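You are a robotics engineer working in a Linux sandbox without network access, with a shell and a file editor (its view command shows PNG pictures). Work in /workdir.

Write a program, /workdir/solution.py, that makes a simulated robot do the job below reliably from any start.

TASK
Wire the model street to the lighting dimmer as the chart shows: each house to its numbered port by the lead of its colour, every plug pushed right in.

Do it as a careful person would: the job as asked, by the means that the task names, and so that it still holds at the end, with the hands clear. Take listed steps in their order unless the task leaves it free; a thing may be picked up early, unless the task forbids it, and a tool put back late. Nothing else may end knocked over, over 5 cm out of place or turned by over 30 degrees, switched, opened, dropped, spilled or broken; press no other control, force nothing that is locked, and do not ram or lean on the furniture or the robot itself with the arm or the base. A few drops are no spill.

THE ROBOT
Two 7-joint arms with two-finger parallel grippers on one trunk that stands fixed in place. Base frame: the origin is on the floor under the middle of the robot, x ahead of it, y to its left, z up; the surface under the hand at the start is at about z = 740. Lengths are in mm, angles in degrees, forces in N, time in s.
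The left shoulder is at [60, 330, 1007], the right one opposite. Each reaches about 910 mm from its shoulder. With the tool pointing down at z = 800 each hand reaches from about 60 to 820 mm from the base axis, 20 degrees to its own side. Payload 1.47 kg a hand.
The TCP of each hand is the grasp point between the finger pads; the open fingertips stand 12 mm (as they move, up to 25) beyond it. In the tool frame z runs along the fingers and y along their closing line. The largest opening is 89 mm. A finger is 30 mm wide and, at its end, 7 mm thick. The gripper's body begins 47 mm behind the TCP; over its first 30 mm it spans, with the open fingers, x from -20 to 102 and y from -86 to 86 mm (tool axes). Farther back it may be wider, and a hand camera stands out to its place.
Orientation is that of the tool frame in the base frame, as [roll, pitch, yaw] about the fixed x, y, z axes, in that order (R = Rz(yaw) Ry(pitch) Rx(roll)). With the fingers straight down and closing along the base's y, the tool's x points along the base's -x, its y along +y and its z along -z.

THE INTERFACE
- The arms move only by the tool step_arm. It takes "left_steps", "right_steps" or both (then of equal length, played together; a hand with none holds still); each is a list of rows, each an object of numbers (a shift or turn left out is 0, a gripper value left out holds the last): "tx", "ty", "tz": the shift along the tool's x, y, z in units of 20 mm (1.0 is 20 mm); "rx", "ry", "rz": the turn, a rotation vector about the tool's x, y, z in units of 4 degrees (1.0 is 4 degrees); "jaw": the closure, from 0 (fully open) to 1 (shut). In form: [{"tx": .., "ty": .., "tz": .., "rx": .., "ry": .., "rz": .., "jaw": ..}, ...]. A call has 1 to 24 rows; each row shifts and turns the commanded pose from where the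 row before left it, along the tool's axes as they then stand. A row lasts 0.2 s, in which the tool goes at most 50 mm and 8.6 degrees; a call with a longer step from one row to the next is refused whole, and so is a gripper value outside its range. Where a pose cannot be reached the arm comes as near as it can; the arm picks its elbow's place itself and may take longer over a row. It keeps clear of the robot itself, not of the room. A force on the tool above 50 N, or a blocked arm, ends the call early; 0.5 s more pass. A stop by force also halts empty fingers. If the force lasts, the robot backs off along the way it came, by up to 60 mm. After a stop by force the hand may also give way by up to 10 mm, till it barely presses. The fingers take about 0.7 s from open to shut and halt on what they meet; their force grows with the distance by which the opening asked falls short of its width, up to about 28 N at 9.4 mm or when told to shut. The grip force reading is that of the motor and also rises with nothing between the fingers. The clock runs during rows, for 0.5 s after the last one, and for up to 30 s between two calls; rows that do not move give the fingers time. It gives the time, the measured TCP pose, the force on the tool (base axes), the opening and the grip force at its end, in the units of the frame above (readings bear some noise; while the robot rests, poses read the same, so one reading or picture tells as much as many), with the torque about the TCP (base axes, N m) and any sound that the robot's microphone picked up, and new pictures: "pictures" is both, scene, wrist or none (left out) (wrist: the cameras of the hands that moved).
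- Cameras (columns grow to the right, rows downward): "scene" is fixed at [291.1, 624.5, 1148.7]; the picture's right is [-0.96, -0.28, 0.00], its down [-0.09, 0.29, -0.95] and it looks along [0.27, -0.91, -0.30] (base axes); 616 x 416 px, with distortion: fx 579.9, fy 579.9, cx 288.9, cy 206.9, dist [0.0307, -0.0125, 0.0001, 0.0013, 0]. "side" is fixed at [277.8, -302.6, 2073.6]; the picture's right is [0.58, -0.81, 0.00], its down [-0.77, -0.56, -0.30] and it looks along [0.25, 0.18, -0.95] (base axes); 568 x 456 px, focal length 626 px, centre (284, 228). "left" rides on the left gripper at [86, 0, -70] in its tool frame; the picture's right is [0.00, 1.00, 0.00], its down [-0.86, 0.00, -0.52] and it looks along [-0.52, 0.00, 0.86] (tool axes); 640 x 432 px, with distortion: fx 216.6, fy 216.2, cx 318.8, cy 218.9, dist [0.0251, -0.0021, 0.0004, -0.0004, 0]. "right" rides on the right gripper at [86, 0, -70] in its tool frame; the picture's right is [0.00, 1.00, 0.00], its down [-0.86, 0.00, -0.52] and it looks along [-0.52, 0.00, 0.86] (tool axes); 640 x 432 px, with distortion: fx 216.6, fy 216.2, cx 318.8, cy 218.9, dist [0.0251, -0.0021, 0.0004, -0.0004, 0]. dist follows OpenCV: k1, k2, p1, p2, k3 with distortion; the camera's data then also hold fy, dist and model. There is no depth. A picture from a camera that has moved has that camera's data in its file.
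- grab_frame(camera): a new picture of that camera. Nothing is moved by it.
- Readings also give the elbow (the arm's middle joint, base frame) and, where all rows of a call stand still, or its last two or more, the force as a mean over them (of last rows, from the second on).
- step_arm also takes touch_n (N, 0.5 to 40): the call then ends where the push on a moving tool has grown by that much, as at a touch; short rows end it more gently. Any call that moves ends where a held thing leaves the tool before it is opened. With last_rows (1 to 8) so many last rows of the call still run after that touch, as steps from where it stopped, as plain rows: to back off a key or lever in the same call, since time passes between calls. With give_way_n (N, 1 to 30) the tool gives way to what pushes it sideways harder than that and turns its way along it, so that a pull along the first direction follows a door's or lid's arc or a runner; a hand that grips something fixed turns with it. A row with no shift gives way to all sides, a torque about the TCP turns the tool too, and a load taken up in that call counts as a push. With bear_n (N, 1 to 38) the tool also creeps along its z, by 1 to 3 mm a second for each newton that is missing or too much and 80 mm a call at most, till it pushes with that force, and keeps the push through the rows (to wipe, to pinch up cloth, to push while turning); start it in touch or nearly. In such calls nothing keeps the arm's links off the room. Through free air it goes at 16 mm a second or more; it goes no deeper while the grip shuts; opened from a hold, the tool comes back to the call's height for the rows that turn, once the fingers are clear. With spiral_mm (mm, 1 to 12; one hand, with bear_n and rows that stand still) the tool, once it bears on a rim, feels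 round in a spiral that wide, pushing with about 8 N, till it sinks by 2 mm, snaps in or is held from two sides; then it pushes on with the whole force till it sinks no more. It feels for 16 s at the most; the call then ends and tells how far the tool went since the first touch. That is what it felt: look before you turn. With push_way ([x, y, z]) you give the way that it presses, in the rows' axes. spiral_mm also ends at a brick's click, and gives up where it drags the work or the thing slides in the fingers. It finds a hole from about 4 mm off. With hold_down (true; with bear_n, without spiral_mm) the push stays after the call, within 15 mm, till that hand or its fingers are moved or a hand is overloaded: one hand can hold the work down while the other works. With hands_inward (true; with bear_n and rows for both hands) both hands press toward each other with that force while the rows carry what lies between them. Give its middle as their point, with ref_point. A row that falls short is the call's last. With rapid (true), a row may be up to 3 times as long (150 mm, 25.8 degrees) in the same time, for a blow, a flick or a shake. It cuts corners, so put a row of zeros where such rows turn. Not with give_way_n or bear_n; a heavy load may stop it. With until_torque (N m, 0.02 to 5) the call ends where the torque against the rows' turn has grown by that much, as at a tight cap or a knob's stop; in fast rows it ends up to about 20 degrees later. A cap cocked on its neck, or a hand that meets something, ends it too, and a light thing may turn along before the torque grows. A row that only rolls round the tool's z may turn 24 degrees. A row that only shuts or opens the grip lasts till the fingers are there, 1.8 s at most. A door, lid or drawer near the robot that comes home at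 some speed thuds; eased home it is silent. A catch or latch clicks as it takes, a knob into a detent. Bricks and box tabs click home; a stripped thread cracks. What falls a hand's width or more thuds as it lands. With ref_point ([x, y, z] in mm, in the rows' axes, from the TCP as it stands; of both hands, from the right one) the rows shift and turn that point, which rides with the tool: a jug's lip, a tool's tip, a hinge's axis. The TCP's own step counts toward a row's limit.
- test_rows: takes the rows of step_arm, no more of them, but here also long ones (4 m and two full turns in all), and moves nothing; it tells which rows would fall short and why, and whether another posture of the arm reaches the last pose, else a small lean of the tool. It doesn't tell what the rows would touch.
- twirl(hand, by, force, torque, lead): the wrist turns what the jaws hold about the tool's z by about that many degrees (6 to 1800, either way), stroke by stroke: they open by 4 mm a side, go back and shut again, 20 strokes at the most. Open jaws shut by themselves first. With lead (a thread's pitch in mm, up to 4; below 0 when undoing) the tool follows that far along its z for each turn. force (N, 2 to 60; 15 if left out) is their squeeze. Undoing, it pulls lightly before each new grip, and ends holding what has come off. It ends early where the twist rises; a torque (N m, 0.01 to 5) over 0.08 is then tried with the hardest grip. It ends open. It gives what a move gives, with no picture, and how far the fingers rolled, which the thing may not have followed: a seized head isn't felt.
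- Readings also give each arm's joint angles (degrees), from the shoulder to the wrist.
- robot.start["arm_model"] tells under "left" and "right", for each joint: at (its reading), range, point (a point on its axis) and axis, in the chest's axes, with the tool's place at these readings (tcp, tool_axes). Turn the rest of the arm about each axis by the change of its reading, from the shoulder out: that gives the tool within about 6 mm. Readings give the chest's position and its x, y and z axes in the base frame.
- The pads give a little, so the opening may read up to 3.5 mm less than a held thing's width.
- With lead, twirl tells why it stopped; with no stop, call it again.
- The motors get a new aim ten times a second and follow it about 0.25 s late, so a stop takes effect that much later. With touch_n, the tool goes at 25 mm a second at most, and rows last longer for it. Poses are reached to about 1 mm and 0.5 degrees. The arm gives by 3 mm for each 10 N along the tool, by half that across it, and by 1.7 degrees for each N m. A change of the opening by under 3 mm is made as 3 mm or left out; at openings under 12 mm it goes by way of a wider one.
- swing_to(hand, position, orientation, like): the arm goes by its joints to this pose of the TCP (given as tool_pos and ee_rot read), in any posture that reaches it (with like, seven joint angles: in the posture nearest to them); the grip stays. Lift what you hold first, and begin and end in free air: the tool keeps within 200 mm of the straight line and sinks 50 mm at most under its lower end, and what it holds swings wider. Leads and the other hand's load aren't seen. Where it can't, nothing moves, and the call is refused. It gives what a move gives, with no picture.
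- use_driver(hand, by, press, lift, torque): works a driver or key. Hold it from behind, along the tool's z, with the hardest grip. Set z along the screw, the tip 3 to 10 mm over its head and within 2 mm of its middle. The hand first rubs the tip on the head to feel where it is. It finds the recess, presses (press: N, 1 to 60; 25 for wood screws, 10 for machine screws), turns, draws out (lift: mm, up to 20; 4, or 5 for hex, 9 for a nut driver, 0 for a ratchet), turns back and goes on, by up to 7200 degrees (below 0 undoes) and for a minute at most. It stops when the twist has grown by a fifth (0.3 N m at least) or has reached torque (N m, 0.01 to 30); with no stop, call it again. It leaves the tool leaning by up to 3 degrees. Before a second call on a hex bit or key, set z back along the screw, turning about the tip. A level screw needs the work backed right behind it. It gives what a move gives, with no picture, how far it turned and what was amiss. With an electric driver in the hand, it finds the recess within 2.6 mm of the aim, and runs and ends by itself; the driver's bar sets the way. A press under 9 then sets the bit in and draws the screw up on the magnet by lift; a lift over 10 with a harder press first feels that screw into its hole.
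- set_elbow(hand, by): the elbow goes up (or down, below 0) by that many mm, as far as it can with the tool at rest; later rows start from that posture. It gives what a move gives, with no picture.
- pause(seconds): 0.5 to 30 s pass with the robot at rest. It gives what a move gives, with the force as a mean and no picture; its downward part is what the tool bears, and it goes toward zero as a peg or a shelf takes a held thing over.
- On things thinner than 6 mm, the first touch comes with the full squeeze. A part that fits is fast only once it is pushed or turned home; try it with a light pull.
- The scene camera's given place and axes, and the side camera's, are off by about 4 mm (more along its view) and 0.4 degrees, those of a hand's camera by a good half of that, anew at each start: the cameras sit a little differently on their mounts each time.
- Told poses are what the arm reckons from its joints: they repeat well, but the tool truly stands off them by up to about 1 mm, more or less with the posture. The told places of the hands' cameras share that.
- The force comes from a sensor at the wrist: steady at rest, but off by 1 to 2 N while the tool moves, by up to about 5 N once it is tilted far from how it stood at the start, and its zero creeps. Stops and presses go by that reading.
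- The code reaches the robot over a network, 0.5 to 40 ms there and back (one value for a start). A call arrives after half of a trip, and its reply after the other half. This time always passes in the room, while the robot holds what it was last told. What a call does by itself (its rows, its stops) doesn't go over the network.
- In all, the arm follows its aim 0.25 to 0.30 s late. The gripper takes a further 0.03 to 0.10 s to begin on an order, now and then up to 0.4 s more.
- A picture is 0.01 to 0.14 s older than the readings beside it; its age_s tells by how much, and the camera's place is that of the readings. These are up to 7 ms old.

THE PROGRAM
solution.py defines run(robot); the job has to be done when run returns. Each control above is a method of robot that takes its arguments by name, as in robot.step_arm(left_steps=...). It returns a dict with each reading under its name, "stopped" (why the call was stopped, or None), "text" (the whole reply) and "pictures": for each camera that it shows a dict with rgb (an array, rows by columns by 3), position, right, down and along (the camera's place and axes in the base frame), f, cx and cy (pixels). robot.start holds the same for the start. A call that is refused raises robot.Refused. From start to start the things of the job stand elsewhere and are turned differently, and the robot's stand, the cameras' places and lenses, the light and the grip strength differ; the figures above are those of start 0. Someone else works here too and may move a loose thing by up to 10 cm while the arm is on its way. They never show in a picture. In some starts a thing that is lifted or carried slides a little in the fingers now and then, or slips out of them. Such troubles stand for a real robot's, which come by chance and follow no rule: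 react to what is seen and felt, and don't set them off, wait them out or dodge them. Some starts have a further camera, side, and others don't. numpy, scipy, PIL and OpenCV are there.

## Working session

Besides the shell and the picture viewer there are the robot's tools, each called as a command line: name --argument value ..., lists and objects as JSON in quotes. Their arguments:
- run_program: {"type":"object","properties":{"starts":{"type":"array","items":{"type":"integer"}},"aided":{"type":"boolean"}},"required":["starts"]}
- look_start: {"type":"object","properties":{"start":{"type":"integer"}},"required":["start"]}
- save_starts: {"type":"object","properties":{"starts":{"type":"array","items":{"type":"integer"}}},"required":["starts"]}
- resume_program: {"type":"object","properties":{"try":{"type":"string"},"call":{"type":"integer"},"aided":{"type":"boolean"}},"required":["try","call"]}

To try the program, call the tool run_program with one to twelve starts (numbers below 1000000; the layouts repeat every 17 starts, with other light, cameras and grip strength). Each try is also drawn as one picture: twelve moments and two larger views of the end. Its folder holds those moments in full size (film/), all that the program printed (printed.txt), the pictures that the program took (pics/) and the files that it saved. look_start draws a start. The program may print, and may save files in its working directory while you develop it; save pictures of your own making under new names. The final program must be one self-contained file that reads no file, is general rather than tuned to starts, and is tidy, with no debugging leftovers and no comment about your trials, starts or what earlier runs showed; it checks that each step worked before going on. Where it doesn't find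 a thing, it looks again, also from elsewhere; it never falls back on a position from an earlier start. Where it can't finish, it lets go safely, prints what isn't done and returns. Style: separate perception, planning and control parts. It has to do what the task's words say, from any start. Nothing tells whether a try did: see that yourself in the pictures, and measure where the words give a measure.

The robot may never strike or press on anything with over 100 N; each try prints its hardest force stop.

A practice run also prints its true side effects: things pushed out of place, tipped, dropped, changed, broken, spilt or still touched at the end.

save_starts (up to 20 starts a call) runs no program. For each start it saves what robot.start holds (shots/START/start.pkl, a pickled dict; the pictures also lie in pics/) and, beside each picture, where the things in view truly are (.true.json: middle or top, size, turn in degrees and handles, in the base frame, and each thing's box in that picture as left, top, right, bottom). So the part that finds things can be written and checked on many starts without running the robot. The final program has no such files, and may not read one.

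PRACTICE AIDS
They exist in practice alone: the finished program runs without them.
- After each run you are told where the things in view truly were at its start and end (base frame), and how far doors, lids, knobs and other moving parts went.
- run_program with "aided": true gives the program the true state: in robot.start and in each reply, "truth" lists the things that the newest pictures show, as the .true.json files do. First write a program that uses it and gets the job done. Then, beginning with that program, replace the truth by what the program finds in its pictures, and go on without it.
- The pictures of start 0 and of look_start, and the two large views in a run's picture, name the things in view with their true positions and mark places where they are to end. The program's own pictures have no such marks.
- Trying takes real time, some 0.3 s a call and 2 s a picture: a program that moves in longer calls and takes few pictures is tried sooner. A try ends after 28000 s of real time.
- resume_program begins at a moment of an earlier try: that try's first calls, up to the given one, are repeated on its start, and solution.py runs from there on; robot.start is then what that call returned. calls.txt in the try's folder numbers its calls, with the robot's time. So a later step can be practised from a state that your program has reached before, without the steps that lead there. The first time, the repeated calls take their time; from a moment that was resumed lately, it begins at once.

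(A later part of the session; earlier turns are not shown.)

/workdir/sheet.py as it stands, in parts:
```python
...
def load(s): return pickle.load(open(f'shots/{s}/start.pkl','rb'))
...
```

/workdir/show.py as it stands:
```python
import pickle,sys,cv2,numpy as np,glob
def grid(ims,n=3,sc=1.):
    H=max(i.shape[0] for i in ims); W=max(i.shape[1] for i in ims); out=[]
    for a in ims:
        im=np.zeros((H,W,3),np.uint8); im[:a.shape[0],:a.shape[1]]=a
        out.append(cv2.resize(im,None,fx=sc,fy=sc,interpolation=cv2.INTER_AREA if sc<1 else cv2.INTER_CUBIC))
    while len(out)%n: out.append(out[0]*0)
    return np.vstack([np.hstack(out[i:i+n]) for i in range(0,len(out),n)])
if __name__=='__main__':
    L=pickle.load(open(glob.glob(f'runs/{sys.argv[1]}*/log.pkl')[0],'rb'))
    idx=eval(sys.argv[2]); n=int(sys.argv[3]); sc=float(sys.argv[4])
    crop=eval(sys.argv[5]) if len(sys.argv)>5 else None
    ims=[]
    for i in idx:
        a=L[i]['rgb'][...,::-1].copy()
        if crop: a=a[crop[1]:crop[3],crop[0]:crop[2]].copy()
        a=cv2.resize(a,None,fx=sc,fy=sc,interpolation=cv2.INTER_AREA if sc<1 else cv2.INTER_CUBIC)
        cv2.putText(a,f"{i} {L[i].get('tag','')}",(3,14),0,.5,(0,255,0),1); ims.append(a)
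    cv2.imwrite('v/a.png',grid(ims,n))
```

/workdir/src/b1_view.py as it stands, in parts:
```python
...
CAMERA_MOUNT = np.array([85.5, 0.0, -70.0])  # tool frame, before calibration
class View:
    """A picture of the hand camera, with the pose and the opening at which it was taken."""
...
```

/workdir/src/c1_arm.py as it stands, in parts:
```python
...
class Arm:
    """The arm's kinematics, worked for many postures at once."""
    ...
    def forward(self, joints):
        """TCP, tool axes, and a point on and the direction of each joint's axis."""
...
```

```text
truly, at the end (base frame, mm): red lead middle [462.0, 62.0, 742.0]; red jack plug middle [500.0, -61.0, 746.0], turned -173.0 degrees; red jack plug middle [455.0, -66.0, 746.0], turned -173.0 degrees; yellow lead middle [623.0, -421.0, 742.0]; yellow jack plug middle [544.0, -318.0, 746.0], turned 27.0 degrees; yellow jack plug middle [584.0, -297.0, 746.0], turned 27.0 degrees; green lead middle [535.0, -48.0, 742.0]; green jack plug middle [510.0, -158.0, 746.0], turned -178.0 degrees; green jack plug middle [465.0, -159.0, 746.0], turned -178.0 degrees; blue lead middle [477.0, -463.0, 742.0]; blue jack plug middle [440.0, -341.0, 746.0], turned 8.0 degrees; blue jack plug middle [485.0, -334.0, 746.0], turned 8.0 degrees; flat card box left back ear middle [467.0, 401.0, 741.0], turned to 0.0 degrees (shut 90.0, open 0.0); flat card box left side middle [467.0, 300.0, 741.0], turned to -0.0 degrees (shut 90.0, open 0.0); flat card box left lid wing middle [477.0, 501.0, 741.0], turned to 0.0 degrees (shut 90.0, open 0.0); flat card box back wall middle [573.0, 402.0, 741.0], turned to -0.0 degrees (shut 90.0, open 0.0)
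truly, parts that move: flat card box inner wall turns from 90 (shut) to 0 (open) degrees: 0 at the start, 0 to 0 on the way, 0 at the end; flat card box left front ear turns from 90 (shut) to 0 (open) degrees: -0 at the start, -0 to -0 on the way, -0 at the end; flat card box wall top turns from 90 (shut) to 0 (open) degrees: -0 at the start, -0 to -0 on the way, -0 at the end; flat card box front wall turns from 90 (shut) to 0 (open) degrees: -0 at the start, -0 to -0 on the way, -0 at the end; flat card box left back ear turns from 90 (shut) to 0 (open) degrees: 0 at the start, 0 to 0 on the way, 0 at the end; flat card box left side turns from 90 (shut) to 0 (open) degrees: -0 at the start, -0 to -0 on the way, -0 at the end; flat card box left lid wing turns from 90 (shut) to 0 (open) degrees: 0 at the start, 0 to 0 on the way, 0 at the end; flat card box back wall turns from 90 (shut) to 0 (open) degrees: -0 at the start, -0 to -0 on the way, -0 at the end
   . step_ 2.4 [448.4, -457.9, 1077.3, 0.0, -0.0, 0.1] F [0.2, 0.1, 0.0] op 88.9 q [-69, -20, 42, 113, 13, 82, 150]   
swing [0.03869294] 106.18985731354563
   . swing 9.2 [520.0, -169.8, 950.0, 0.1, 10.0, 0.1] F [0.0, -0.1, -0.5] op 88.9 q [-31, -3, 51, 125, -1, 48, -160]   
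   . step_ 10.2 [520.1, -169.8, 950.1, 0.1, 10.0, 0.2] F [-0.1, -0.1, -0.3] op 88.9 q [-31, -3, 51, 125, -1, 48, -160]   
   # pic 0
   . step_ 11.6 [439.8, -170.1, 900.5, -0.1, 24.8, -0.5] F [-0.1, -0.4, -0.4] op 88.9 q [-18, -24, 47, 155, 14, 20, -162]   
   # pic 1
Traceback (most recent call last):
  File "solution.py", line 538, in run
    _run(_Spy(robot))
    ~~~~^^^^^^^^^^^^^
  File "solution.py", line 502, in run
    face = rows[0][0].centre[0]; a, b = rows[0][1].centre[1] - 30, rows[1][1].centre[1] - 25
           ~~~~^^^
TypeError: 'NoneType' object is not subscriptable
Traceback (most recent call last):
  File "solution.py", line 538, in run
    _run(_Spy(robot))
    ~~~~^^^^^^^^^^^^^
  File "solution.py", line 502, in run
    face = rows[0][0].centre[0]; a, b = rows[0][1].centre[1] - 30, rows[1][1].centre[1] - 25
           ~~~~^^^
TypeError: 'NoneType' object is not subscriptable

cpu 2.8

start 5: the program ran to its end; ended at 12 s after 6 calls; force stops 0; side effects: none; picture: runs/010_start5/film.png
truly, at the start (base frame, mm): red lead middle [454.0, 34.0, 742.0]; red jack plug middle [500.0, -87.0, 746.0], turned -169.0 degrees; red jack plug middle [455.0, -95.0, 746.0], turned -169.0 degrees; yellow lead middle [517.0, -396.0, 742.0]; yellow jack plug middle [482.0, -271.0, 746.0], turned 6.0 degrees; yellow jack plug middle [527.0, -267.0, 746.0], turned 6.0 degrees; green lead middle [620.0, -7.0, 742.0]; green jack plug middle [628.0, -139.0, 746.0], turned 161.0 degrees; green jack plug middle [585.0, -125.0, 746.0], turned 161.0 degrees; blue lead middle [528.0, -304.0, 743.0]; blue jack plug middle [479.0, -184.0, 746.0], turned 10.0 degrees; blue jack plug middle [525.0, -175.0, 746.0], turned 11.0 degrees; flat card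 box inner wall middle [573.0, 194.0, 741.0], turned to 0.0 degrees (shut 90.0, open 0.0); flat card box left front ear middle [467.0, 248.0, 741.0], turned to -0.0 degrees (shut 90.0, open 0.0); flat card box wall top middle [573.0, 221.0, 741.0], turned to -0.0 degrees (shut 90.0, open 0.0); flat card box front wall middle [573.0, 249.0, 741.0], turned to -0.0 degrees (shut 90.0, open 0.0)
truly, at the end (base frame, mm): red lead middle [454.0, 34.0, 742.0]; red jack plug middle [500.0, -87.0, 746.0], turned -169.0 degrees; red jack plug middle [455.0, -95.0, 746.0], turned -169.0 degrees; yellow lead middle [517.0, -396.0, 742.0]; yellow jack plug middle [482.0, -271.0, 746.0], turned 6.0 degrees; yellow jack plug middle [527.0, -267.0, 746.0], turned 6.0 degrees; green lead middle [620.0, -7.0, 742.0]; green jack plug middle [628.0, -139.0, 746.0], turned 161.0 degrees; green jack plug middle [585.0, -125.0, 746.0], turned 161.0 degrees; blue lead middle [528.0, -304.0, 743.0]; blue jack plug middle [479.0, -184.0, 746.0], turned 10.0 degrees; blue jack plug middle [525.0, -175.0, 746.0], turned 11.0 degrees; flat card box left side middle [467.0, 350.0, 741.0], turned to -0.0 degrees (shut 90.0, open 0.0); flat card box left back ear middle [467.0, 451.0, 741.0], turned to 0.0 degrees (shut 90.0, open 0.0); flat card box left front ear middle [467.0, 248.0, 741.0], turned to -0.0 degrees (shut 90.0, open 0.0); flat card box middle [573.0, 351.0, 741.0], turned 0.0 degrees
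truly, parts that move: flat card box inner wall turns from 90 (shut) to 0 (open) degrees: 0 at the start, 0 to 0 on the way, 0 at the end; flat card box left front ear turns from 90 (shut) to 0 (open) degrees: -0 at the start, -0 to -0 on the way, -0 at the end; flat card box wall top turns from 90 (shut) to 0 (open) degrees: -0 at the start, -0 to -0 on the way, -0 at the end; flat card box front wall turns from 90 (shut) to 0 (open) degrees: -0 at the start, -0 to -0 on the way, -0 at the end; flat card box left side turns from 90 (shut) to 0 (open) degrees: -0 at the start, -0 to -0 on the way, -0 at the end; flat card box left back ear turns from 90 (shut) to 0 (open) degrees: 0 at the start, 0 to 0 on the way, 0 at the end
   . step_ 2.4 [392.6, -301.7, 1070.2, 0.1, -0.0, -0.0] F [0.1, -0.4, -0.2] op 88.8 q [-52, -41, 40, 125, 25, 88, 159]   
swing [0.06373157] 104.20545090537117
   . swing 9.3 [519.7, -169.6, 950.3, 0.1, 10.1, -0.0] F [-0.1, 0.0, 0.0] op 88.8 q [-34, -4, 54, 125, -1, 48, -160]   
   . step_ 10.2 [520.4, -170.6, 950.4, -0.0, 10.1, 0.1] F [-0.1, 0.0, -0.1] op 88.8 q [-34, -4, 54, 125, -1, 48, -160]   
   # pic 0
   . step_ 11.6 [439.3, -169.9, 899.4, -0.1, 24.7, -0.1] F [-0.1, 0.0, 0.1] op 88.8 q [-17, -24, 47, 155, 14, 20, -162]   
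   # pic 1
Traceback (most recent call last):
  File "solution.py", line 538, in run
    _run(_Spy(robot))
    ~~~~^^^^^^^^^^^^^
  File "solution.py", line 502, in run
    face = rows[0][0].centre[0]; a, b = rows[0][1].centre[1] - 30, rows[1][1].centre[1] - 25
           ~~~~^^^
TypeError: 'NoneType' object is not subscriptable
Traceback (most recent call last):
  File "solution.py", line 538, in run
    _run(_Spy(robot))
    ~~~~^^^^^^^^^^^^^
  File "solution.py", line 502, in run
    face = rows[0][0].centre[0]; a, b = rows[0][1].centre[1] - 30, rows[1][1].centre[1] - 25
           ~~~~^^^
TypeError: 'NoneType' object is not subscriptable

cpu 2.7

start 7: the program ran to its end; ended at 13 s after 6 calls; force stops 0; side effects: none; picture: runs/010_start7/film.png
truly, at the start (base frame, mm): red lead middle [540.0, 80.0, 743.0]; red jack plug middle [514.0, -47.0, 746.0], turned 158.0 degrees; red jack plug middle [471.0, -27.0, 746.0], turned 160.0 degrees; yellow lead middle [562.0, -421.0, 743.0]; yellow jack plug middle [549.0, -294.0, 746.0], turned -26.0 degrees; yellow jack plug middle [589.0, -313.0, 746.0], turned -26.0 degrees; green lead middle [502.0, 53.0, 743.0]; green jack plug middle [602.0, -31.0, 746.0], turned -141.0 degrees; green jack plug middle [566.0, -58.0, 746.0], turned -143.0 degrees; blue lead middle [601.0, -339.0, 742.0]; blue jack plug middle [582.0, -211.0, 746.0], turned -2.0 degrees; blue jack plug middle [628.0, -212.0, 746.0], turned -2.0 degrees; flat card box inner wall middle [573.0, 194.0, 741.0], turned to 0.0 degrees (shut 90.0, open 0.0); flat card box left front ear middle [467.0, 248.0, 741.0], turned to -0.0 degrees (shut 90.0, open 0.0); flat card box wall top middle [573.0, 221.0, 741.0], turned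 to -0.0 degrees (shut 90.0, open 0.0); flat card box front wall middle [573.0, 249.0, 741.0], turned to -0.0 degrees (shut 90.0, open 0.0)
truly, at the end (base frame, mm): red lead middle [540.0, 80.0, 743.0]; red jack plug middle [514.0, -47.0, 746.0], turned 158.0 degrees; red jack plug middle [471.0, -27.0, 746.0], turned 160.0 degrees; yellow lead middle [562.0, -421.0, 743.0]; yellow jack plug middle [549.0, -294.0, 746.0], turned -26.0 degrees; yellow jack plug middle [589.0, -313.0, 746.0], turned -26.0 degrees; green lead middle [502.0, 53.0, 743.0]; green jack plug middle [602.0, -31.0, 746.0], turned -141.0 degrees; green jack plug middle [566.0, -58.0, 746.0], turned -143.0 degrees; blue lead middle [601.0, -339.0, 742.0]; blue jack plug middle [582.0, -211.0, 746.0], turned -2.0 degrees; blue jack plug middle [628.0, -212.0, 746.0], turned -2.0 degrees; flat card box left side middle [467.0, 350.0, 741.0], turned to -0.0 degrees (shut 90.0, open 0.0); flat card box left back ear middle [467.0, 451.0, 741.0], turned to 0.0 degrees (shut 90.0, open 0.0); flat card box left front ear middle [467.0, 248.0, 741.0], turned to -0.0 degrees (shut 90.0, open 0.0); flat card box middle [573.0, 350.0, 741.0], turned 0.0 degrees
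truly, parts that move: flat card box inner wall turns from 90 (shut) to 0 (open) degrees: 0 at the start, 0 to 0 on the way, 0 at the end; flat card box left front ear turns from 90 (shut) to 0 (open) degrees: -0 at the start, -0 to -0 on the way, -0 at the end; flat card box wall top turns from 90 (shut) to 0 (open) degrees: -0 at the start, -0 to -0 on the way, -0 at the end; flat card box front wall turns from 90 (shut) to 0 (open) degrees: -0 at the start, -0 to -0 on the way, -0 at the end; flat card box left side turns from 90 (shut) to 0 (open) degrees: -0 at the start, -0 to -0 on the way, -0 at the end; flat card box left back ear turns from 90 (shut) to 0 (open) degrees: 0 at the start, 0 to 0 on the way, 0 at the end
   . step_ 3.2 [475.9, -393.4, 1067.3, 0.0, -0.0, -0.0] F [0.2, 0.1, -0.2] op 88.8 q [-60, -17, 44, 112, 12, 80, 161]   
swing [0.47945869] 114.45326577296235
   . swing 10.3 [519.8, -170.0, 950.0, -0.1, 10.0, -0.1] F [-0.6, -0.2, -0.4] op 88.8 q [-30, -3, 50, 125, -1, 48, -159]   
   . step_ 11.3 [519.9, -170.1, 950.0, -0.1, 10.0, 0.0] F [-0.6, -0.2, -0.4] op 88.8 q [-30, -3, 50, 125, -1, 48, -159]   
   # pic 0
   . step_ 12.8 [439.6, -170.2, 900.4, 0.1, 25.2, 0.2] F [-0.8, -0.4, -0.4] op 88.8 q [-14, -23, 43, 156, 11, 19, -160]   
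   # pic 1
Traceback (most recent call last):
  File "solution.py", line 538, in run
    _run(_Spy(robot))
    ~~~~^^^^^^^^^^^^^
  File "solution.py", line 502, in run
    face = rows[0][0].centre[0]; a, b = rows[0][1].centre[1] - 30, rows[1][1].centre[1] - 25
           ~~~~^^^
TypeError: 'NoneType' object is not subscriptable
Traceback (most recent call last):
  File "solution.py", line 538, in run
    _run(_Spy(robot))
    ~~~~^^^^^^^^^^^^^
  File "solution.py", line 502, in run
    face = rows[0][0].centre[0]; a, b = rows[0][1].centre[1] - 30, rows[1][1].centre[1] - 25
           ~~~~^^^
TypeError: 'NoneType' object is not subscriptable

cpu 2.9

start 10: the program ran to its end; ended at 23 s after 16 calls; force stops 0; side effects: none; picture: runs/010_start10/film.png
truly, at the start (base frame, mm): red lead middle [433.0, 42.0, 742.0]; red jack plug middle [409.0, -84.0, 746.0], turned 159.0 degrees; red jack plug middle [366.0, -68.0, 746.0], turned 159.0 degrees; yellow lead middle [513.0, -287.0, 743.0]; yellow jack plug middle [509.0, -157.0, 746.0], turned -14.0 degrees; yellow jack plug middle [555.0, -166.0, 746.0], turned -6.0 degrees; green lead middle [529.0, 48.0, 742.0]; green jack plug middle [536.0, -83.0, 746.0], turned 163.0 degrees; green jack plug middle [493.0, -70.0, 746.0], turned 163.0 degrees; blue lead middle [505.0, -355.0, 743.0]; blue jack plug middle [470.0, -233.0, 746.0], turned 6.0 degrees; blue jack plug middle [515.0, -225.0, 746.0], turned -2.0 degrees; flat card box inner wall middle [473.0, 194.0, 741.0], turned to 0.0 degrees (shut 90.0, open 0.0); flat card box wall top middle [473.0, 221.0, 741.0], turned to -0.0 degrees (shut 90.0, open 0.0); flat card box front wall middle [473.0, 249.0, 741.0], turned to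 -0.0 degrees (shut 90.0, open 0.0); flat card box left front ear middle [367.0, 248.0, 741.0], turned to -0.0 degrees (shut 90.0, open 0.0)
truly, at the end (base frame, mm): red lead middle [433.0, 42.0, 742.0]; red jack plug middle [409.0, -84.0, 746.0], turned 159.0 degrees; red jack plug middle [366.0, -68.0, 746.0], turned 159.0 degrees; yellow lead middle [513.0, -287.0, 743.0]; yellow jack plug middle [509.0, -157.0, 746.0], turned -14.0 degrees; yellow jack plug middle [555.0, -166.0, 746.0], turned -6.0 degrees; green lead middle [529.0, 48.0, 742.0]; green jack plug middle [536.0, -83.0, 746.0], turned 163.0 degrees; green jack plug middle [493.0, -70.0, 746.0], turned 163.0 degrees; blue lead middle [505.0, -355.0, 743.0]; blue jack plug middle [470.0, -233.0, 746.0], turned 6.0 degrees; blue jack plug middle [515.0, -225.0, 746.0], turned -2.0 degrees; wiring chart middle [757.0, -73.0, 873.0], turned -89.0 degrees; flat card box left side middle [367.0, 350.0, 741.0], turned to -0.0 degrees (shut 90.0, open 0.0); flat card box left back ear middle [367.0, 451.0, 741.0], turned to 0.0 degrees (shut 90.0, open 0.0); flat card box middle [473.0, 350.0, 741.0], turned 0.0 degrees
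truly, parts that move: flat card box inner wall turns from 90 (shut) to 0 (open) degrees: 0 at the start, 0 to 0 on the way, 0 at the end; flat card box wall top turns from 90 (shut) to 0 (open) degrees: -0 at the start, -0 to -0 on the way, -0 at the end; flat card box front wall turns from 90 (shut) to 0 (open) degrees: -0 at the start, -0 to -0 on the way, -0 at the end; flat card box left front ear turns from 90 (shut) to 0 (open) degrees: -0 at the start, -0 to -0 on the way, -0 at the end; flat card box left side turns from 90 (shut) to 0 (open) degrees: -0 at the start, -0 to -0 on the way, -0 at the end; flat card box left back ear turns from 90 (shut) to 0 (open) degrees: 0 at the start, 0 to 0 on the way, 0 at the end; flat card box back wall turns from 90 (shut) to 0 (open) degrees: -0 at the start, -0 to -0 on the way, -0 at the end
   . step_ 2.4 [384.1, -371.5, 1069.6, -0.1, 0.2, -0.0] F [0.1, 0.0, 0.0] op 88.7 q [-63, -42, 38, 126, 24, 89, 147]   
   . step_ 4.5 [520.1, -170.0, 949.3, -0.1, 9.8, -0.3] F [0.3, -0.3, -0.5] op 88.7 q [-74, -42, 81, 122, 46, 63, 167]   
   # pic 0
   . step_ 5.9 [439.8, -170.0, 900.7, -0.0, 25.1, 0.1] F [0.2, 0.0, -0.1] op 88.7 q [-44, -52, 73, 150, 65, 41, 162]   
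   # pic 1
   . step_ 9.7 [495.4, -271.6, 834.3, -0.1, 28.1, 0.3] F [0.2, -0.1, -0.1] op 88.7 q [-75, -35, 94, 148, 88, 22, 126]   
   # pic 2
   . step_ 11.3 [495.1, -147.8, 835.2, -0.1, 28.2, 0.2] F [-0.1, 0.0, -0.5] op 88.7 q [-67, -44, 100, 141, 78, 23, 154]   
   # pic 3
swing [0.02645234] 104.8504365927641
   . swing 17.9 [495.0, -25.7, 834.7, -0.1, 27.9, 0.1] F [0.0, 0.0, -0.1] op 88.7 q [-81, -27, 121, 134, 14, 12, -145]   
   . step_ 18.9 [495.5, -26.6, 835.8, -0.1, 27.9, 0.1] F [-0.1, 0.1, -0.2] op 88.7 q [-80, -27, 121, 134, 14, 12, -145]   
   # pic 4
ROW [[570.1, 64.4, 773.0], [570.1, 4.4, 773.0], [570.0, -55.6, 773.0], [570.0, -115.5, 773.0]]
ROW [[569.3, -197.6, 773.3], [569.2, -247.7, 773.3], [569.2, -297.8, 773.3], [569.1, -347.9, 773.3]]
   . step_ 21.5 [441.1, -148.2, 950.1, -0.0, 0.3, -0.0] F [-0.1, 0.1, -0.2] op 88.7 q [-36, -16, 58, 128, 15, 61, -167]   
   # pic 5
   . step_ 23.4 [580.0, -147.8, 1049.3, 0.4, 41.9, 0.0] F [-0.3, -0.1, -0.2] op 88.7 q [-39, -18, 58, 131, 0, 19, -157]   
   # pic 6
cpu 3.6

start 11: the program ran to its end; ended at 24 s after 16 calls; force stops 0; side effects: none; picture: runs/010_start11/film.png
truly, at the start (base frame, mm): red lead middle [340.0, 62.0, 742.0]; red jack plug middle [366.0, -65.0, 746.0], turned -178.0 degrees; red jack plug middle [321.0, -66.0, 746.0], turned -178.0 degrees; yellow lead middle [492.0, -350.0, 742.0]; yellow jack plug middle [494.0, -221.0, 746.0], turned -11.0 degrees; yellow jack plug middle [538.0, -229.0, 746.0], turned -11.0 degrees; green lead middle [464.0, 0.0, 742.0]; green jack plug middle [465.0, -129.0, 746.0], turned 170.0 degrees; green jack plug middle [420.0, -122.0, 746.0], turned 170.0 degrees; blue lead middle [351.0, -298.0, 742.0]; blue jack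 plug middle [338.0, -170.0, 746.0], turned -5.0 degrees; blue jack plug middle [383.0, -174.0, 746.0], turned -5.0 degrees; flat card box inner wall middle [473.0, 194.0, 741.0], turned to 0.0 degrees (shut 90.0, open 0.0); flat card box wall top middle [473.0, 221.0, 741.0], turned to -0.0 degrees (shut 90.0, open 0.0); flat card box left front ear middle [367.0, 248.0, 741.0], turned to -0.0 degrees (shut 90.0, open 0.0); flat card box front wall middle [473.0, 249.0, 741.0], turned to -0.0 degrees (shut 90.0, open 0.0)
truly, at the end (base frame, mm): red lead middle [340.0, 62.0, 742.0]; red jack plug middle [366.0, -65.0, 746.0], turned -178.0 degrees; red jack plug middle [321.0, -66.0, 746.0], turned -178.0 degrees; yellow lead middle [492.0, -350.0, 742.0]; yellow jack plug middle [494.0, -221.0, 746.0], turned -11.0 degrees; yellow jack plug middle [538.0, -229.0, 746.0], turned -11.0 degrees; green lead middle [464.0, 0.0, 742.0]; green jack plug middle [465.0, -129.0, 746.0], turned 170.0 degrees; green jack plug middle [420.0, -122.0, 746.0], turned 170.0 degrees; blue lead middle [351.0, -298.0, 742.0]; blue jack plug middle [338.0, -170.0, 746.0], turned -5.0 degrees; blue jack plug middle [383.0, -174.0, 746.0], turned -5.0 degrees; flat card box left side middle [367.0, 350.0, 741.0], turned to -0.0 degrees (shut 90.0, open 0.0); flat card box left back ear middle [367.0, 451.0, 741.0], turned to 0.0 degrees (shut 90.0, open 0.0); flat card box middle [473.0, 350.0, 741.0], turned 0.0 degrees; flat card box back wall middle [473.0, 452.0, 741.0], turned to -0.0 degrees (shut 90.0, open 0.0)
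truly, parts that move: flat card box inner wall turns from 90 (shut) to 0 (open) degrees: 0 at the start, 0 to 0 on the way, 0 at the end; flat card box wall top turns from 90 (shut) to 0 (open) degrees: -0 at the start, -0 to -0 on the way, -0 at the end; flat card box left front ear turns from 90 (shut) to 0 (open) degrees: -0 at the start, -0 to -0 on the way, -0 at the end; flat card box front wall turns from 90 (shut) to 0 (open) degrees: -0 at the start, -0 to -0 on the way, -0 at the end; flat card box left side turns from 90 (shut) to 0 (open) degrees: -0 at the start, -0 to -0 on the way, -0 at the end; flat card box left back ear turns from 90 (shut) to 0 (open) degrees: 0 at the start, 0 to 0 on the way, 0 at the end; flat card box back wall turns from 90 (shut) to 0 (open) degrees: -0 at the start, -0 to -0 on the way, -0 at the end; flat card box right front ear turns from 90 (shut) to 0 (open) degrees: -0 at the start, -0 to -0 on the way, -0 at the end
   . step_ 2.4 [367.0, -281.7, 1076.8, 0.1, -0.0, 0.0] F [0.1, -0.3, -0.2] op 88.9 q [-54, -49, 40, 127, 29, 94, 157]   
   . step_ 4.4 [520.3, -170.1, 950.1, -0.1, 10.1, -0.0] F [0.3, -0.2, -0.2] op 88.9 q [-73, -40, 81, 122, 44, 61, 169]   
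   # pic 0
   . step_ 5.8 [439.4, -170.6, 899.8, 0.0, 25.0, 0.2] F [0.3, -0.1, -0.5] op 88.9 q [-43, -50, 73, 151, 63, 39, 164]   
   # pic 1
   . step_ 9.8 [492.3, -270.2, 835.6, 0.0, 27.9, 0.1] F [0.1, -0.2, -0.1] op 88.9 q [-75, -28, 95, 148, 83, 16, 128]   
   # pic 2
   . step_ 11.2 [492.0, -146.8, 834.1, 0.3, 28.1, -0.4] F [0.0, -0.9, -0.3] op 88.9 q [-67, -41, 102, 142, 75, 20, 156]   
   # pic 3
swing [0.03092766] 105.78947924913538
   . swing 17.9 [491.8, -23.5, 834.6, -0.2, 28.1, 0.0] F [0.2, -0.2, -0.4] op 88.9 q [-80, -27, 121, 134, 12, 12, -143]   
   . step_ 18.9 [492.6, -23.2, 835.3, 0.3, 28.1, 0.1] F [0.0, -0.1, 0.2] op 88.9 q [-81, -27, 121, 134, 12, 12, -144]   
   # pic 4
ROW [[567.1, 66.2, 772.9], [567.4, 6.3, 772.9], [567.8, -53.6, 772.9], [568.1, -113.4, 772.9]]
ROW [[568.9, -195.3, 772.6], [569.1, -245.2, 772.6], [569.2, -295.2, 772.6], [569.3, -345.2, 772.6]]
   . step_ 21.6 [438.7, -146.0, 950.7, 0.0, -0.2, 0.1] F [-0.1, 0.4, 0.2] op 88.9 q [-34, -15, 57, 128, 14, 61, -166]   
   # pic 5
   . step_ 23.6 [576.5, -146.9, 1049.5, -0.3, 42.1, 0.0] F [0.0, -0.4, 0.0] op 88.9 q [-38, -19, 58, 132, 0, 19, -156]   
   # pic 6
cpu 3.8

start 13: the program ran to its end; ended at 37 s after 18 calls; force stops 0; side effects: none; picture: runs/010_start13/film.png
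truly, at the start (base frame, mm): red lead middle [467.0, 107.0, 742.0]; red jack plug middle [505.0, -17.0, 746.0], turned -173.0 degrees; red jack plug middle [459.0, -22.0, 746.0], turned -173.0 degrees; yellow lead middle [622.0, -296.0, 742.0]; yellow jack plug middle [617.0, -167.0, 746.0], turned -7.0 degrees; yellow jack plug middle [661.0, -173.0, 746.0], turned -7.0 degrees; green lead middle [597.0, 56.0, 742.0]; green jack plug middle [622.0, -74.0, 746.0], turned 169.0 degrees; green jack plug middle [578.0, -66.0, 746.0], turned 169.0 degrees; blue lead middle [397.0, -361.0, 728.0]; blue jack plug middle [432.0, -238.0, 746.0], turned -32.0 degrees; blue jack plug middle [473.0, -263.0, 746.0], turned -32.0 degrees; flat card box left front ear middle [467.0, 248.0, 741.0], turned to -0.0 degrees (shut 90.0, open 0.0); flat card box inner wall middle [573.0, 194.0, 741.0], turned to 0.0 degrees (shut 90.0, open 0.0); flat card box wall top middle [573.0, 221.0, 741.0], turned to -0.0 degrees (shut 90.0, open 0.0)
truly, at the end (base frame, mm): red lead middle [467.0, 107.0, 742.0]; red jack plug middle [505.0, -17.0, 746.0], turned -173.0 degrees; red jack plug middle [459.0, -22.0, 746.0], turned -173.0 degrees; yellow lead middle [622.0, -296.0, 742.0]; yellow jack plug middle [617.0, -167.0, 746.0], turned -7.0 degrees; yellow jack plug middle [661.0, -173.0, 746.0], turned -7.0 degrees; green lead middle [597.0, 56.0, 742.0]; green jack plug middle [622.0, -74.0, 746.0], turned 169.0 degrees; green jack plug middle [578.0, -66.0, 746.0], turned 169.0 degrees; blue lead middle [397.0, -361.0, 728.0]; blue jack plug middle [432.0, -238.0, 746.0], turned -32.0 degrees; blue jack plug middle [473.0, -263.0, 746.0], turned -32.0 degrees; flat card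 box left side middle [467.0, 350.0, 741.0], turned to -0.0 degrees (shut 90.0, open 0.0); flat card box left back ear middle [467.0, 451.0, 741.0], turned to 0.0 degrees (shut 90.0, open 0.0); wiring chart middle [939.0, -96.0, 873.0], turned -101.0 degrees; flat card box left front ear middle [467.0, 248.0, 741.0], turned to -0.0 degrees (shut 90.0, open 0.0)
truly, parts that move: flat card box left front ear turns from 90 (shut) to 0 (open) degrees: -0 at the start, -0 to -0 on the way, -0 at the end; flat card box inner wall turns from 90 (shut) to 0 (open) degrees: 0 at the start, 0 to 0 on the way, 0 at the end; flat card box wall top turns from 90 (shut) to 0 (open) degrees: -0 at the start, -0 to -0 on the way, -0 at the end; flat card box left side turns from 90 (shut) to 0 (open) degrees: -0 at the start, -0 to -0 on the way, -0 at the end; flat card box left back ear turns from 90 (shut) to 0 (open) degrees: 0 at the start, 0 to 0 on the way, 0 at the end; flat card box front wall turns from 90 (shut) to 0 (open) degrees: -0 at the start, -0 to -0 on the way, -0 at the end; flat card box right front ear turns from 90 (shut) to 0 (open) degrees: -0 at the start, -0 to -0 on the way, -0 at the end
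   . step_ 3.0 [425.6, -307.2, 1012.0, 0.0, -0.0, 0.0] F [0.2, -0.1, 0.2] op 88.8 q [-49, -31, 43, 130, 22, 75, 164]   
swing [0.49505188] 111.66259895625761
   . swing 10.1 [519.6, -169.8, 949.9, 0.1, 10.1, -0.1] F [0.1, 0.0, 0.1] op 88.8 q [-32, -4, 52, 125, -1, 48, -160]   
   . step_ 11.1 [519.7, -170.0, 950.0, 0.1, 10.2, -0.1] F [0.1, 0.1, 0.0] op 88.8 q [-32, -4, 52, 125, -1, 48, -160]   
   # pic 0
   . step_ 12.6 [440.1, -169.7, 901.1, -0.5, 24.7, 0.3] F [-0.4, 0.4, -0.2] op 88.8 q [-16, -24, 46, 155, 14, 20, -162]   
   # pic 1
swing [10.57993826] 2.500409201792382
   . swing 21.6 [594.0, -273.0, 835.0, -0.1, 28.1, 0.1] F [-0.4, 0.4, 0.0] op 88.8 q [73, 33, -63, 130, 75, 19, 133]   
   . step_ 22.6 [593.8, -272.9, 834.8, -0.0, 28.0, 0.1] F [-0.4, 0.4, -0.1] op 88.8 q [73, 33, -62, 130, 75, 19, 133]   
   # pic 2
   . step_ 24.2 [594.0, -147.2, 835.2, -0.0, 28.0, -0.1] F [-0.3, 0.3, 0.0] op 88.8 q [86, 41, -64, 124, 66, 21, 158]   
   # pic 3
swing [0.01415385] 105.1432853720404
   . swing 31.1 [594.3, -24.1, 835.0, -0.0, 27.9, -0.1] F [-0.3, 0.5, 0.0] op 88.8 q [74, 34, -42, 115, 16, 16, -154]   
   . step_ 32.1 [594.1, -24.1, 834.9, -0.0, 27.9, -0.1] F [-0.1, 0.7, 0.1] op 88.8 q [74, 34, -42, 115, 16, 16, -154]   
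   # pic 4
ROW [[668.9, 66.0, 771.8], [668.9, 5.9, 771.8], [668.9, -54.2, 771.8], [668.9, -114.3, 771.8]]
ROW [[668.2, -196.3, 772.4], [668.1, -246.3, 772.4], [668.0, -296.3, 772.4], [667.9, -346.3, 772.4]]
   . step_ 34.6 [540.2, -149.6, 949.5, -0.1, 0.3, 0.4] F [-0.1, 0.1, -0.1] op 88.8 q [65, 13, -48, 109, 11, 62, -167]   
   # pic 5
   . step_ 36.6 [679.3, -147.7, 1050.0, 0.1, 41.9, -0.0] F [-0.7, 0.8, 0.0] op 88.8 q [70, 13, -54, 111, -6, 21, -155]   
   # pic 6
cpu 3.7

start 15: the program ran to its end; ended at 7 s after 5 calls; force stops 0; side effects: none; picture: runs/010_start15/film.png
truly, at the start (base frame, mm): red lead middle [517.0, -95.0, 742.0]; red jack plug middle [482.0, -219.0, 746.0], turned 154.0 degrees; red jack plug middle [441.0, -200.0, 746.0], turned 154.0 degrees; yellow lead middle [575.0, -487.0, 742.0]; yellow jack plug middle [529.0, -366.0, 746.0], turned 11.0 degrees; yellow jack plug middle [573.0, -357.0, 746.0], turned 11.0 degrees; green lead middle [623.0, -67.0, 742.0]; green jack plug middle [638.0, -195.0, 746.0], turned 176.0 degrees; green jack plug middle [592.0, -192.0, 746.0], turned 176.0 degrees; blue lead middle [467.0, -501.0, 742.0]; blue jack plug middle [439.0, -375.0, 746.0], turned 2.0 degrees; blue jack plug middle [485.0, -373.0, 746.0], turned 2.0 degrees; flat card box inner wall middle [573.0, 94.0, 741.0], turned to 0.0 degrees (shut 90.0, open 0.0); flat card box left front ear middle [467.0, 148.0, 741.0], turned to -0.0 degrees (shut 90.0, open 0.0); flat card box wall top middle [573.0, 121.0, 741.0], turned to -0.0 degrees (shut 90.0, open 0.0); flat card box front wall middle [573.0, 149.0, 741.0], turned to -0.0 degrees (shut 90.0, open 0.0)
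truly, at the end (base frame, mm): red lead middle [517.0, -95.0, 742.0]; red jack plug middle [482.0, -219.0, 746.0], turned 154.0 degrees; red jack plug middle [441.0, -200.0, 746.0], turned 154.0 degrees; yellow lead middle [575.0, -487.0, 742.0]; yellow jack plug middle [529.0, -366.0, 746.0], turned 11.0 degrees; yellow jack plug middle [573.0, -357.0, 746.0], turned 11.0 degrees; green lead middle [623.0, -67.0, 742.0]; green jack plug middle [638.0, -195.0, 746.0], turned 176.0 degrees; green jack plug middle [592.0, -192.0, 746.0], turned 176.0 degrees; blue lead middle [467.0, -501.0, 742.0]; blue jack plug middle [439.0, -375.0, 746.0], turned 2.0 degrees; blue jack plug middle [485.0, -373.0, 746.0], turned 2.0 degrees; flat card box left back ear middle [467.0, 351.0, 741.0], turned to 0.0 degrees (shut 90.0, open 0.0); flat card box left lid wing middle [477.0, 451.0, 741.0], turned to 0.0 degrees (shut 90.0, open 0.0); flat card box inner wall middle [573.0, 94.0, 741.0], turned to 0.0 degrees (shut 90.0, open 0.0); flat card box left side middle [467.0, 250.0, 741.0], turned to -0.0 degrees (shut 90.0, open 0.0)
truly, parts that move: flat card box inner wall turns from 90 (shut) to 0 (open) degrees: 0 at the start, 0 to 0 on the way, 0 at the end; flat card box left front ear turns from 90 (shut) to 0 (open) degrees: -0 at the start, -0 to -0 on the way, -0 at the end; flat card box wall top turns from 90 (shut) to 0 (open) degrees: -0 at the start, -0 to -0 on the way, -0 at the end; flat card box front wall turns from 90 (shut) to 0 (open) degrees: -0 at the start, -0 to -0 on the way, -0 at the end; flat card box left back ear turns from 90 (shut) to 0 (open) degrees: 0 at the start, 0 to 0 on the way, 0 at the end; flat card box left lid wing turns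 from 90 (shut) to 0 (open) degrees: 0 at the start, 0 to 0 on the way, 0 at the end; flat card box left side turns from 90 (shut) to 0 (open) degrees: -0 at the start, -0 to -0 on the way, -0 at the end; flat card box back wall turns from 90 (shut) to 0 (open) degrees: -0 at the start, -0 to -0 on the way, -0 at the end
   . step_ 3.6 [305.3, -392.1, 1009.5, -0.2, 0.3, 0.2] F [0.0, 0.0, 0.0] op 88.8 q [-58, -55, 30, 146, 24, 86, 138]   
   . step_ 5.8 [519.4, -169.7, 950.3, 0.2, 9.9, 0.0] F [-0.1, -0.2, 0.4] op 88.8 q [-74, -41, 81, 122, 45, 62, 167]   
   # pic 0
   . step_ 7.2 [440.1, -170.7, 899.6, -0.1, 25.2, -0.1] F [0.0, 0.0, 0.4] op 88.8 q [-44, -52, 73, 150, 64, 40, 163]   
   # pic 1
Traceback (most recent call last):
  File "solution.py", line 538, in run
    _run(_Spy(robot))
    ~~~~^^^^^^^^^^^^^
  File "solution.py", line 502, in run
    face = rows[0][0].centre[0]; a, b = rows[0][1].centre[1] - 30, rows[1][1].centre[1] - 25
           ~~~~^^^
TypeError: 'NoneType' object is not subscriptable
Traceback (most recent call last):
  File "solution.py", line 538, in run
    _run(_Spy(robot))
    ~~~~^^^^^^^^^^^^^
  File "solution.py", line 502, in run
    face = rows[0][0].centre[0]; a, b = rows[0][1].centre[1] - 30, rows[1][1].centre[1] - 25
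           ~~~~^^^
TypeError: 'NoneType' object is not subscriptable

cpu 2.8

start 16: the program ran to its end; ended at 12 s after 6 calls; force stops 0; side effects: none; picture: runs/010_start16/film.png
truly, at the start (base frame, mm): red lead middle [479.0, 125.0, 742.0]; red jack plug middle [523.0, 1.0, 746.0], turned 171.0 degrees; red jack plug middle [478.0, 8.0, 746.0], turned 171.0 degrees; yellow lead middle [548.0, -359.0, 742.0]; yellow jack plug middle [572.0, -228.0, 746.0], turned -38.0 degrees; yellow jack plug middle [607.0, -255.0, 746.0], turned -38.0 degrees; green lead middle [604.0, 79.0, 742.0]; green jack plug middle [610.0, -53.0, 746.0], turned 150.0 degrees; green jack plug middle [571.0, -30.0, 746.0], turned 150.0 degrees; blue lead middle [473.0, -440.0, 743.0]; blue jack plug middle [446.0, -335.0, 746.0], turned 13.0 degrees; blue jack plug middle [490.0, -325.0, 746.0], turned 13.0 degrees; flat card box inner wall middle [573.0, 194.0, 741.0], turned to 0.0 degrees (shut 90.0, open 0.0); flat card box left front ear middle [467.0, 248.0, 741.0], turned to -0.0 degrees (shut 90.0, open 0.0); flat card box wall top middle [573.0, 221.0, 741.0], turned to 0.0 degrees (shut 90.0, open 0.0); flat card box front wall middle [573.0, 249.0, 741.0], turned to -0.0 degrees (shut 90.0, open 0.0)
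truly, at the end (base frame, mm): red lead middle [479.0, 125.0, 742.0]; red jack plug middle [523.0, 1.0, 746.0], turned 171.0 degrees; red jack plug middle [478.0, 8.0, 746.0], turned 171.0 degrees; yellow lead middle [548.0, -359.0, 742.0]; yellow jack plug middle [572.0, -228.0, 746.0], turned -38.0 degrees; yellow jack plug middle [607.0, -255.0, 746.0], turned -38.0 degrees; green lead middle [604.0, 79.0, 742.0]; green jack plug middle [610.0, -53.0, 746.0], turned 150.0 degrees; green jack plug middle [571.0, -30.0, 746.0], turned 150.0 degrees; blue lead middle [473.0, -440.0, 743.0]; blue jack plug middle [446.0, -335.0, 746.0], turned 13.0 degrees; blue jack plug middle [490.0, -325.0, 746.0], turned 13.0 degrees; flat card box left side middle [467.0, 350.0, 741.0], turned to -0.0 degrees (shut 90.0, open 0.0); flat card box left back ear middle [467.0, 451.0, 741.0], turned to 0.0 degrees (shut 90.0, open 0.0); flat card box left front ear middle [467.0, 248.0, 741.0], turned to -0.0 degrees (shut 90.0, open 0.0); flat card box middle [573.0, 350.0, 741.0], turned 0.0 degrees
truly, parts that move: flat card box inner wall turns from 90 (shut) to 0 (open) degrees: 0 at the start, 0 to 0 on the way, 0 at the end; flat card box left front ear turns from 90 (shut) to 0 (open) degrees: -0 at the start, -0 to -0 on the way, -0 at the end; flat card box wall top turns from 90 (shut) to 0 (open) degrees: 0 at the start, 0 to 0 on the way, 0 at the end; flat card box front wall turns from 90 (shut) to 0 (open) degrees: -0 at the start, -0 to -0 on the way, -0 at the end; flat card box left side turns from 90 (shut) to 0 (open) degrees: -0 at the start, -0 to -0 on the way, -0 at the end; flat card box left back ear turns from 90 (shut) to 0 (open) degrees: 0 at the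 start, 0 to 0 on the way, 0 at the end
   . step_ 2.2 [406.5, -359.5, 1007.8, 0.1, -0.0, 0.0] F [0.1, -0.2, 0.0] op 88.7 q [-93, -69, 55, 129, 50, 101, 126]   
   . step_ 4.2 [519.9, -169.4, 949.9, -0.2, 9.9, 0.2] F [0.2, 0.2, 0.2] op 88.7 q [-86, -79, 69, 118, 75, 94, 153]   
   # pic 0
swing [0.10613661] 8.21079996861212
   . swing 11.1 [440.3, -170.2, 900.0, -0.1, 25.2, 0.3] F [0.2, -0.4, 0.0] op 88.7 q [-12, -22, 40, 156, 7, 19, -157]   
   . step_ 12.0 [440.3, -170.2, 900.0, 0.0, 24.7, 0.0] F [0.4, -0.2, -0.1] op 88.7 q [-12, -22, 40, 156, 7, 20, -157]   
   # pic 1
Traceback (most recent call last):
  File "solution.py", line 538, in run
    _run(_Spy(robot))
    ~~~~^^^^^^^^^^^^^
  File "solution.py", line 502, in run
    face = rows[0][0].centre[0]; a, b = rows[0][1].centre[1] - 30, rows[1][1].centre[1] - 25
           ~~~~^^^
TypeError: 'NoneType' object is not subscriptable
Traceback (most recent call last):
  File "solution.py", line 538, in run
    _run(_Spy(robot))
    ~~~~^^^^^^^^^^^^^
  File "solution.py", line 502, in run
    face = rows[0][0].centre[0]; a, b = rows[0][1].centre[1] - 30, rows[1][1].centre[1] - 25
           ~~~~^^^
TypeError: 'NoneType' object is not subscriptable

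cpu 2.8
```

```bash
cd /workdir && cat > dev.py <<'E'
import pickle,glob,cv2,numpy as np,time,sys
from show import grid
np.set_printoptions(precision=1,suppress=True,linewidth=200)
def src(*names):
    fs=sorted(glob.glob('/workdir/src/[a-y]*.py'))
    return ''.join(open(f).read() for f in fs)
exec(src())
def log(run,s=''): return pickle.load(open(glob.glob(f'/workdir/runs/{run}_start{s}*/log.pkl' if s=='' else f'/workdir/runs/{run}_start{s}/log.pkl')[0],'rb'))
def start(s): return pickle.load(open(f'/workdir/shots/{s%17}/start.pkl','rb'))
def mkview(l,mount=CAMERA_MOUNT,white=(1,1,1)): return View(l,l['tcp'],l['tool'],l['opening'],mount,white)
def bgr(l): return np.ascontiguousarray(l['rgb'][...,::-1])
def things(l):
    T=l['truth']; return T['things'] if isinstance(T,dict) else T
E
cat > t.py <<'E'
from dev import *
A=Arm(start(1),'right')
for q in ([-50,11,50,142,-66,8,-118],[-31,18,50,133,-72,22,-99],[-13,30,51,119,-73,38,-91],[-57,17,88,122,-24,55,-138],[-77,4,97,120,-41,26,-129],[-20.8,54.0,63.8,97.3,-43.5,51.9,-125.6]):
    p,R,pts,ax=A.forward(np.array([q],float)); print(q,p[0],pts[0,2],pts[0,3],ax[0,3].round(2).tolist(),pts[0,4],pts[0,6])
ims=[]
for s in (4,5,15): L=log('010',s); ims+=[bgr(L[0]),bgr(L[1])]
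cv2.imwrite('v/a.png',grid(ims,2,.7))
E
python3 t.py; ls runs/010_start1/film; cat runs/010_start1/calls.txt | cut -c1-150
```

```text
[-50, 11, 50, 142, -66, 8, -118] [ 536.3 -271.   834.1] [  95.9 -372.8 1294.5] [ 147.9 -372.3 1288.1] [0.01, 0.99, 0.15] [ 390.6 -337.4 1036.6] [ 467.5 -270.8  967.1]
[-31, 18, 50, 133, -72, 22, -99] [ 544.5 -154.7  833.6] [ 137.6 -376.6 1285.5] [ 185.7 -358.6 1275.2] [-0.29, 0.93, 0.24] [ 417.6 -226.8 1046.6] [ 474.8 -153.1  966.2]
[-13, 30, 51, 119, -73, 38, -91] [546.4 -30.5 834.7] [ 202.7 -362.9 1260.6] [ 239.7 -329.6 1244.2] [-0.51, 0.76, 0.39] [ 429.9 -104.6 1052.9] [476.8 -29.3 967.4]
[-57, 17, 88, 122, -24, 55, -138] [ 494.2 -121.8  931.9] [ 106.6 -401.8 1287.1] [ 151.5 -374.7 1286.6] [-0.49, 0.82, 0.29] [ 417.  -175.1 1172.5] [ 480.5 -122.3 1081.1]
[-77, 4, 97, 120, -41, 26, -129] [ 627.4 -154.  1045.3] [  64.5 -349.9 1299.2] [ 113.8 -331.9 1299.7] [-0.34, 0.94, 0.07] [ 427.4 -210.3 1198.6] [ 528.1 -152.5 1157.5]
[-20.8, 54.0, 63.8, 97.3, -43.5, 51.9, -125.6] [576.4   0.8 833. ] [ 281.5 -414.1 1179.1] [ 311.  -374.9 1160.4] [-0.34, 0.6, 0.73] [ 532.5 -123.5 1055.1] [576.8 -38.7 977.6]
00_0s.png
01_0s.png
02_10s.png
03_10s.png
04_10s.png
05_17s.png
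06_17s.png
07_23s.png
08_23s.png
09_23s.png
10_25s.png
11_25s.png
1 3.0 s step_arm
2 9.9 s swing_to
3 10.8 s step_arm
4 10.8 s grab_frame
5 12.3 s step_arm
6 12.3 s grab_frame
7 16.7 s step_arm
8 16.7 s grab_frame
9 18.1 s step_arm
10 18.1 s grab_frame
11 19.5 s step_arm
12 19.5 s grab_frame
13 22.8 s step_arm
14 22.8 s grab_frame
15 24.6 s step_arm
16 24.6 s grab_frame
```

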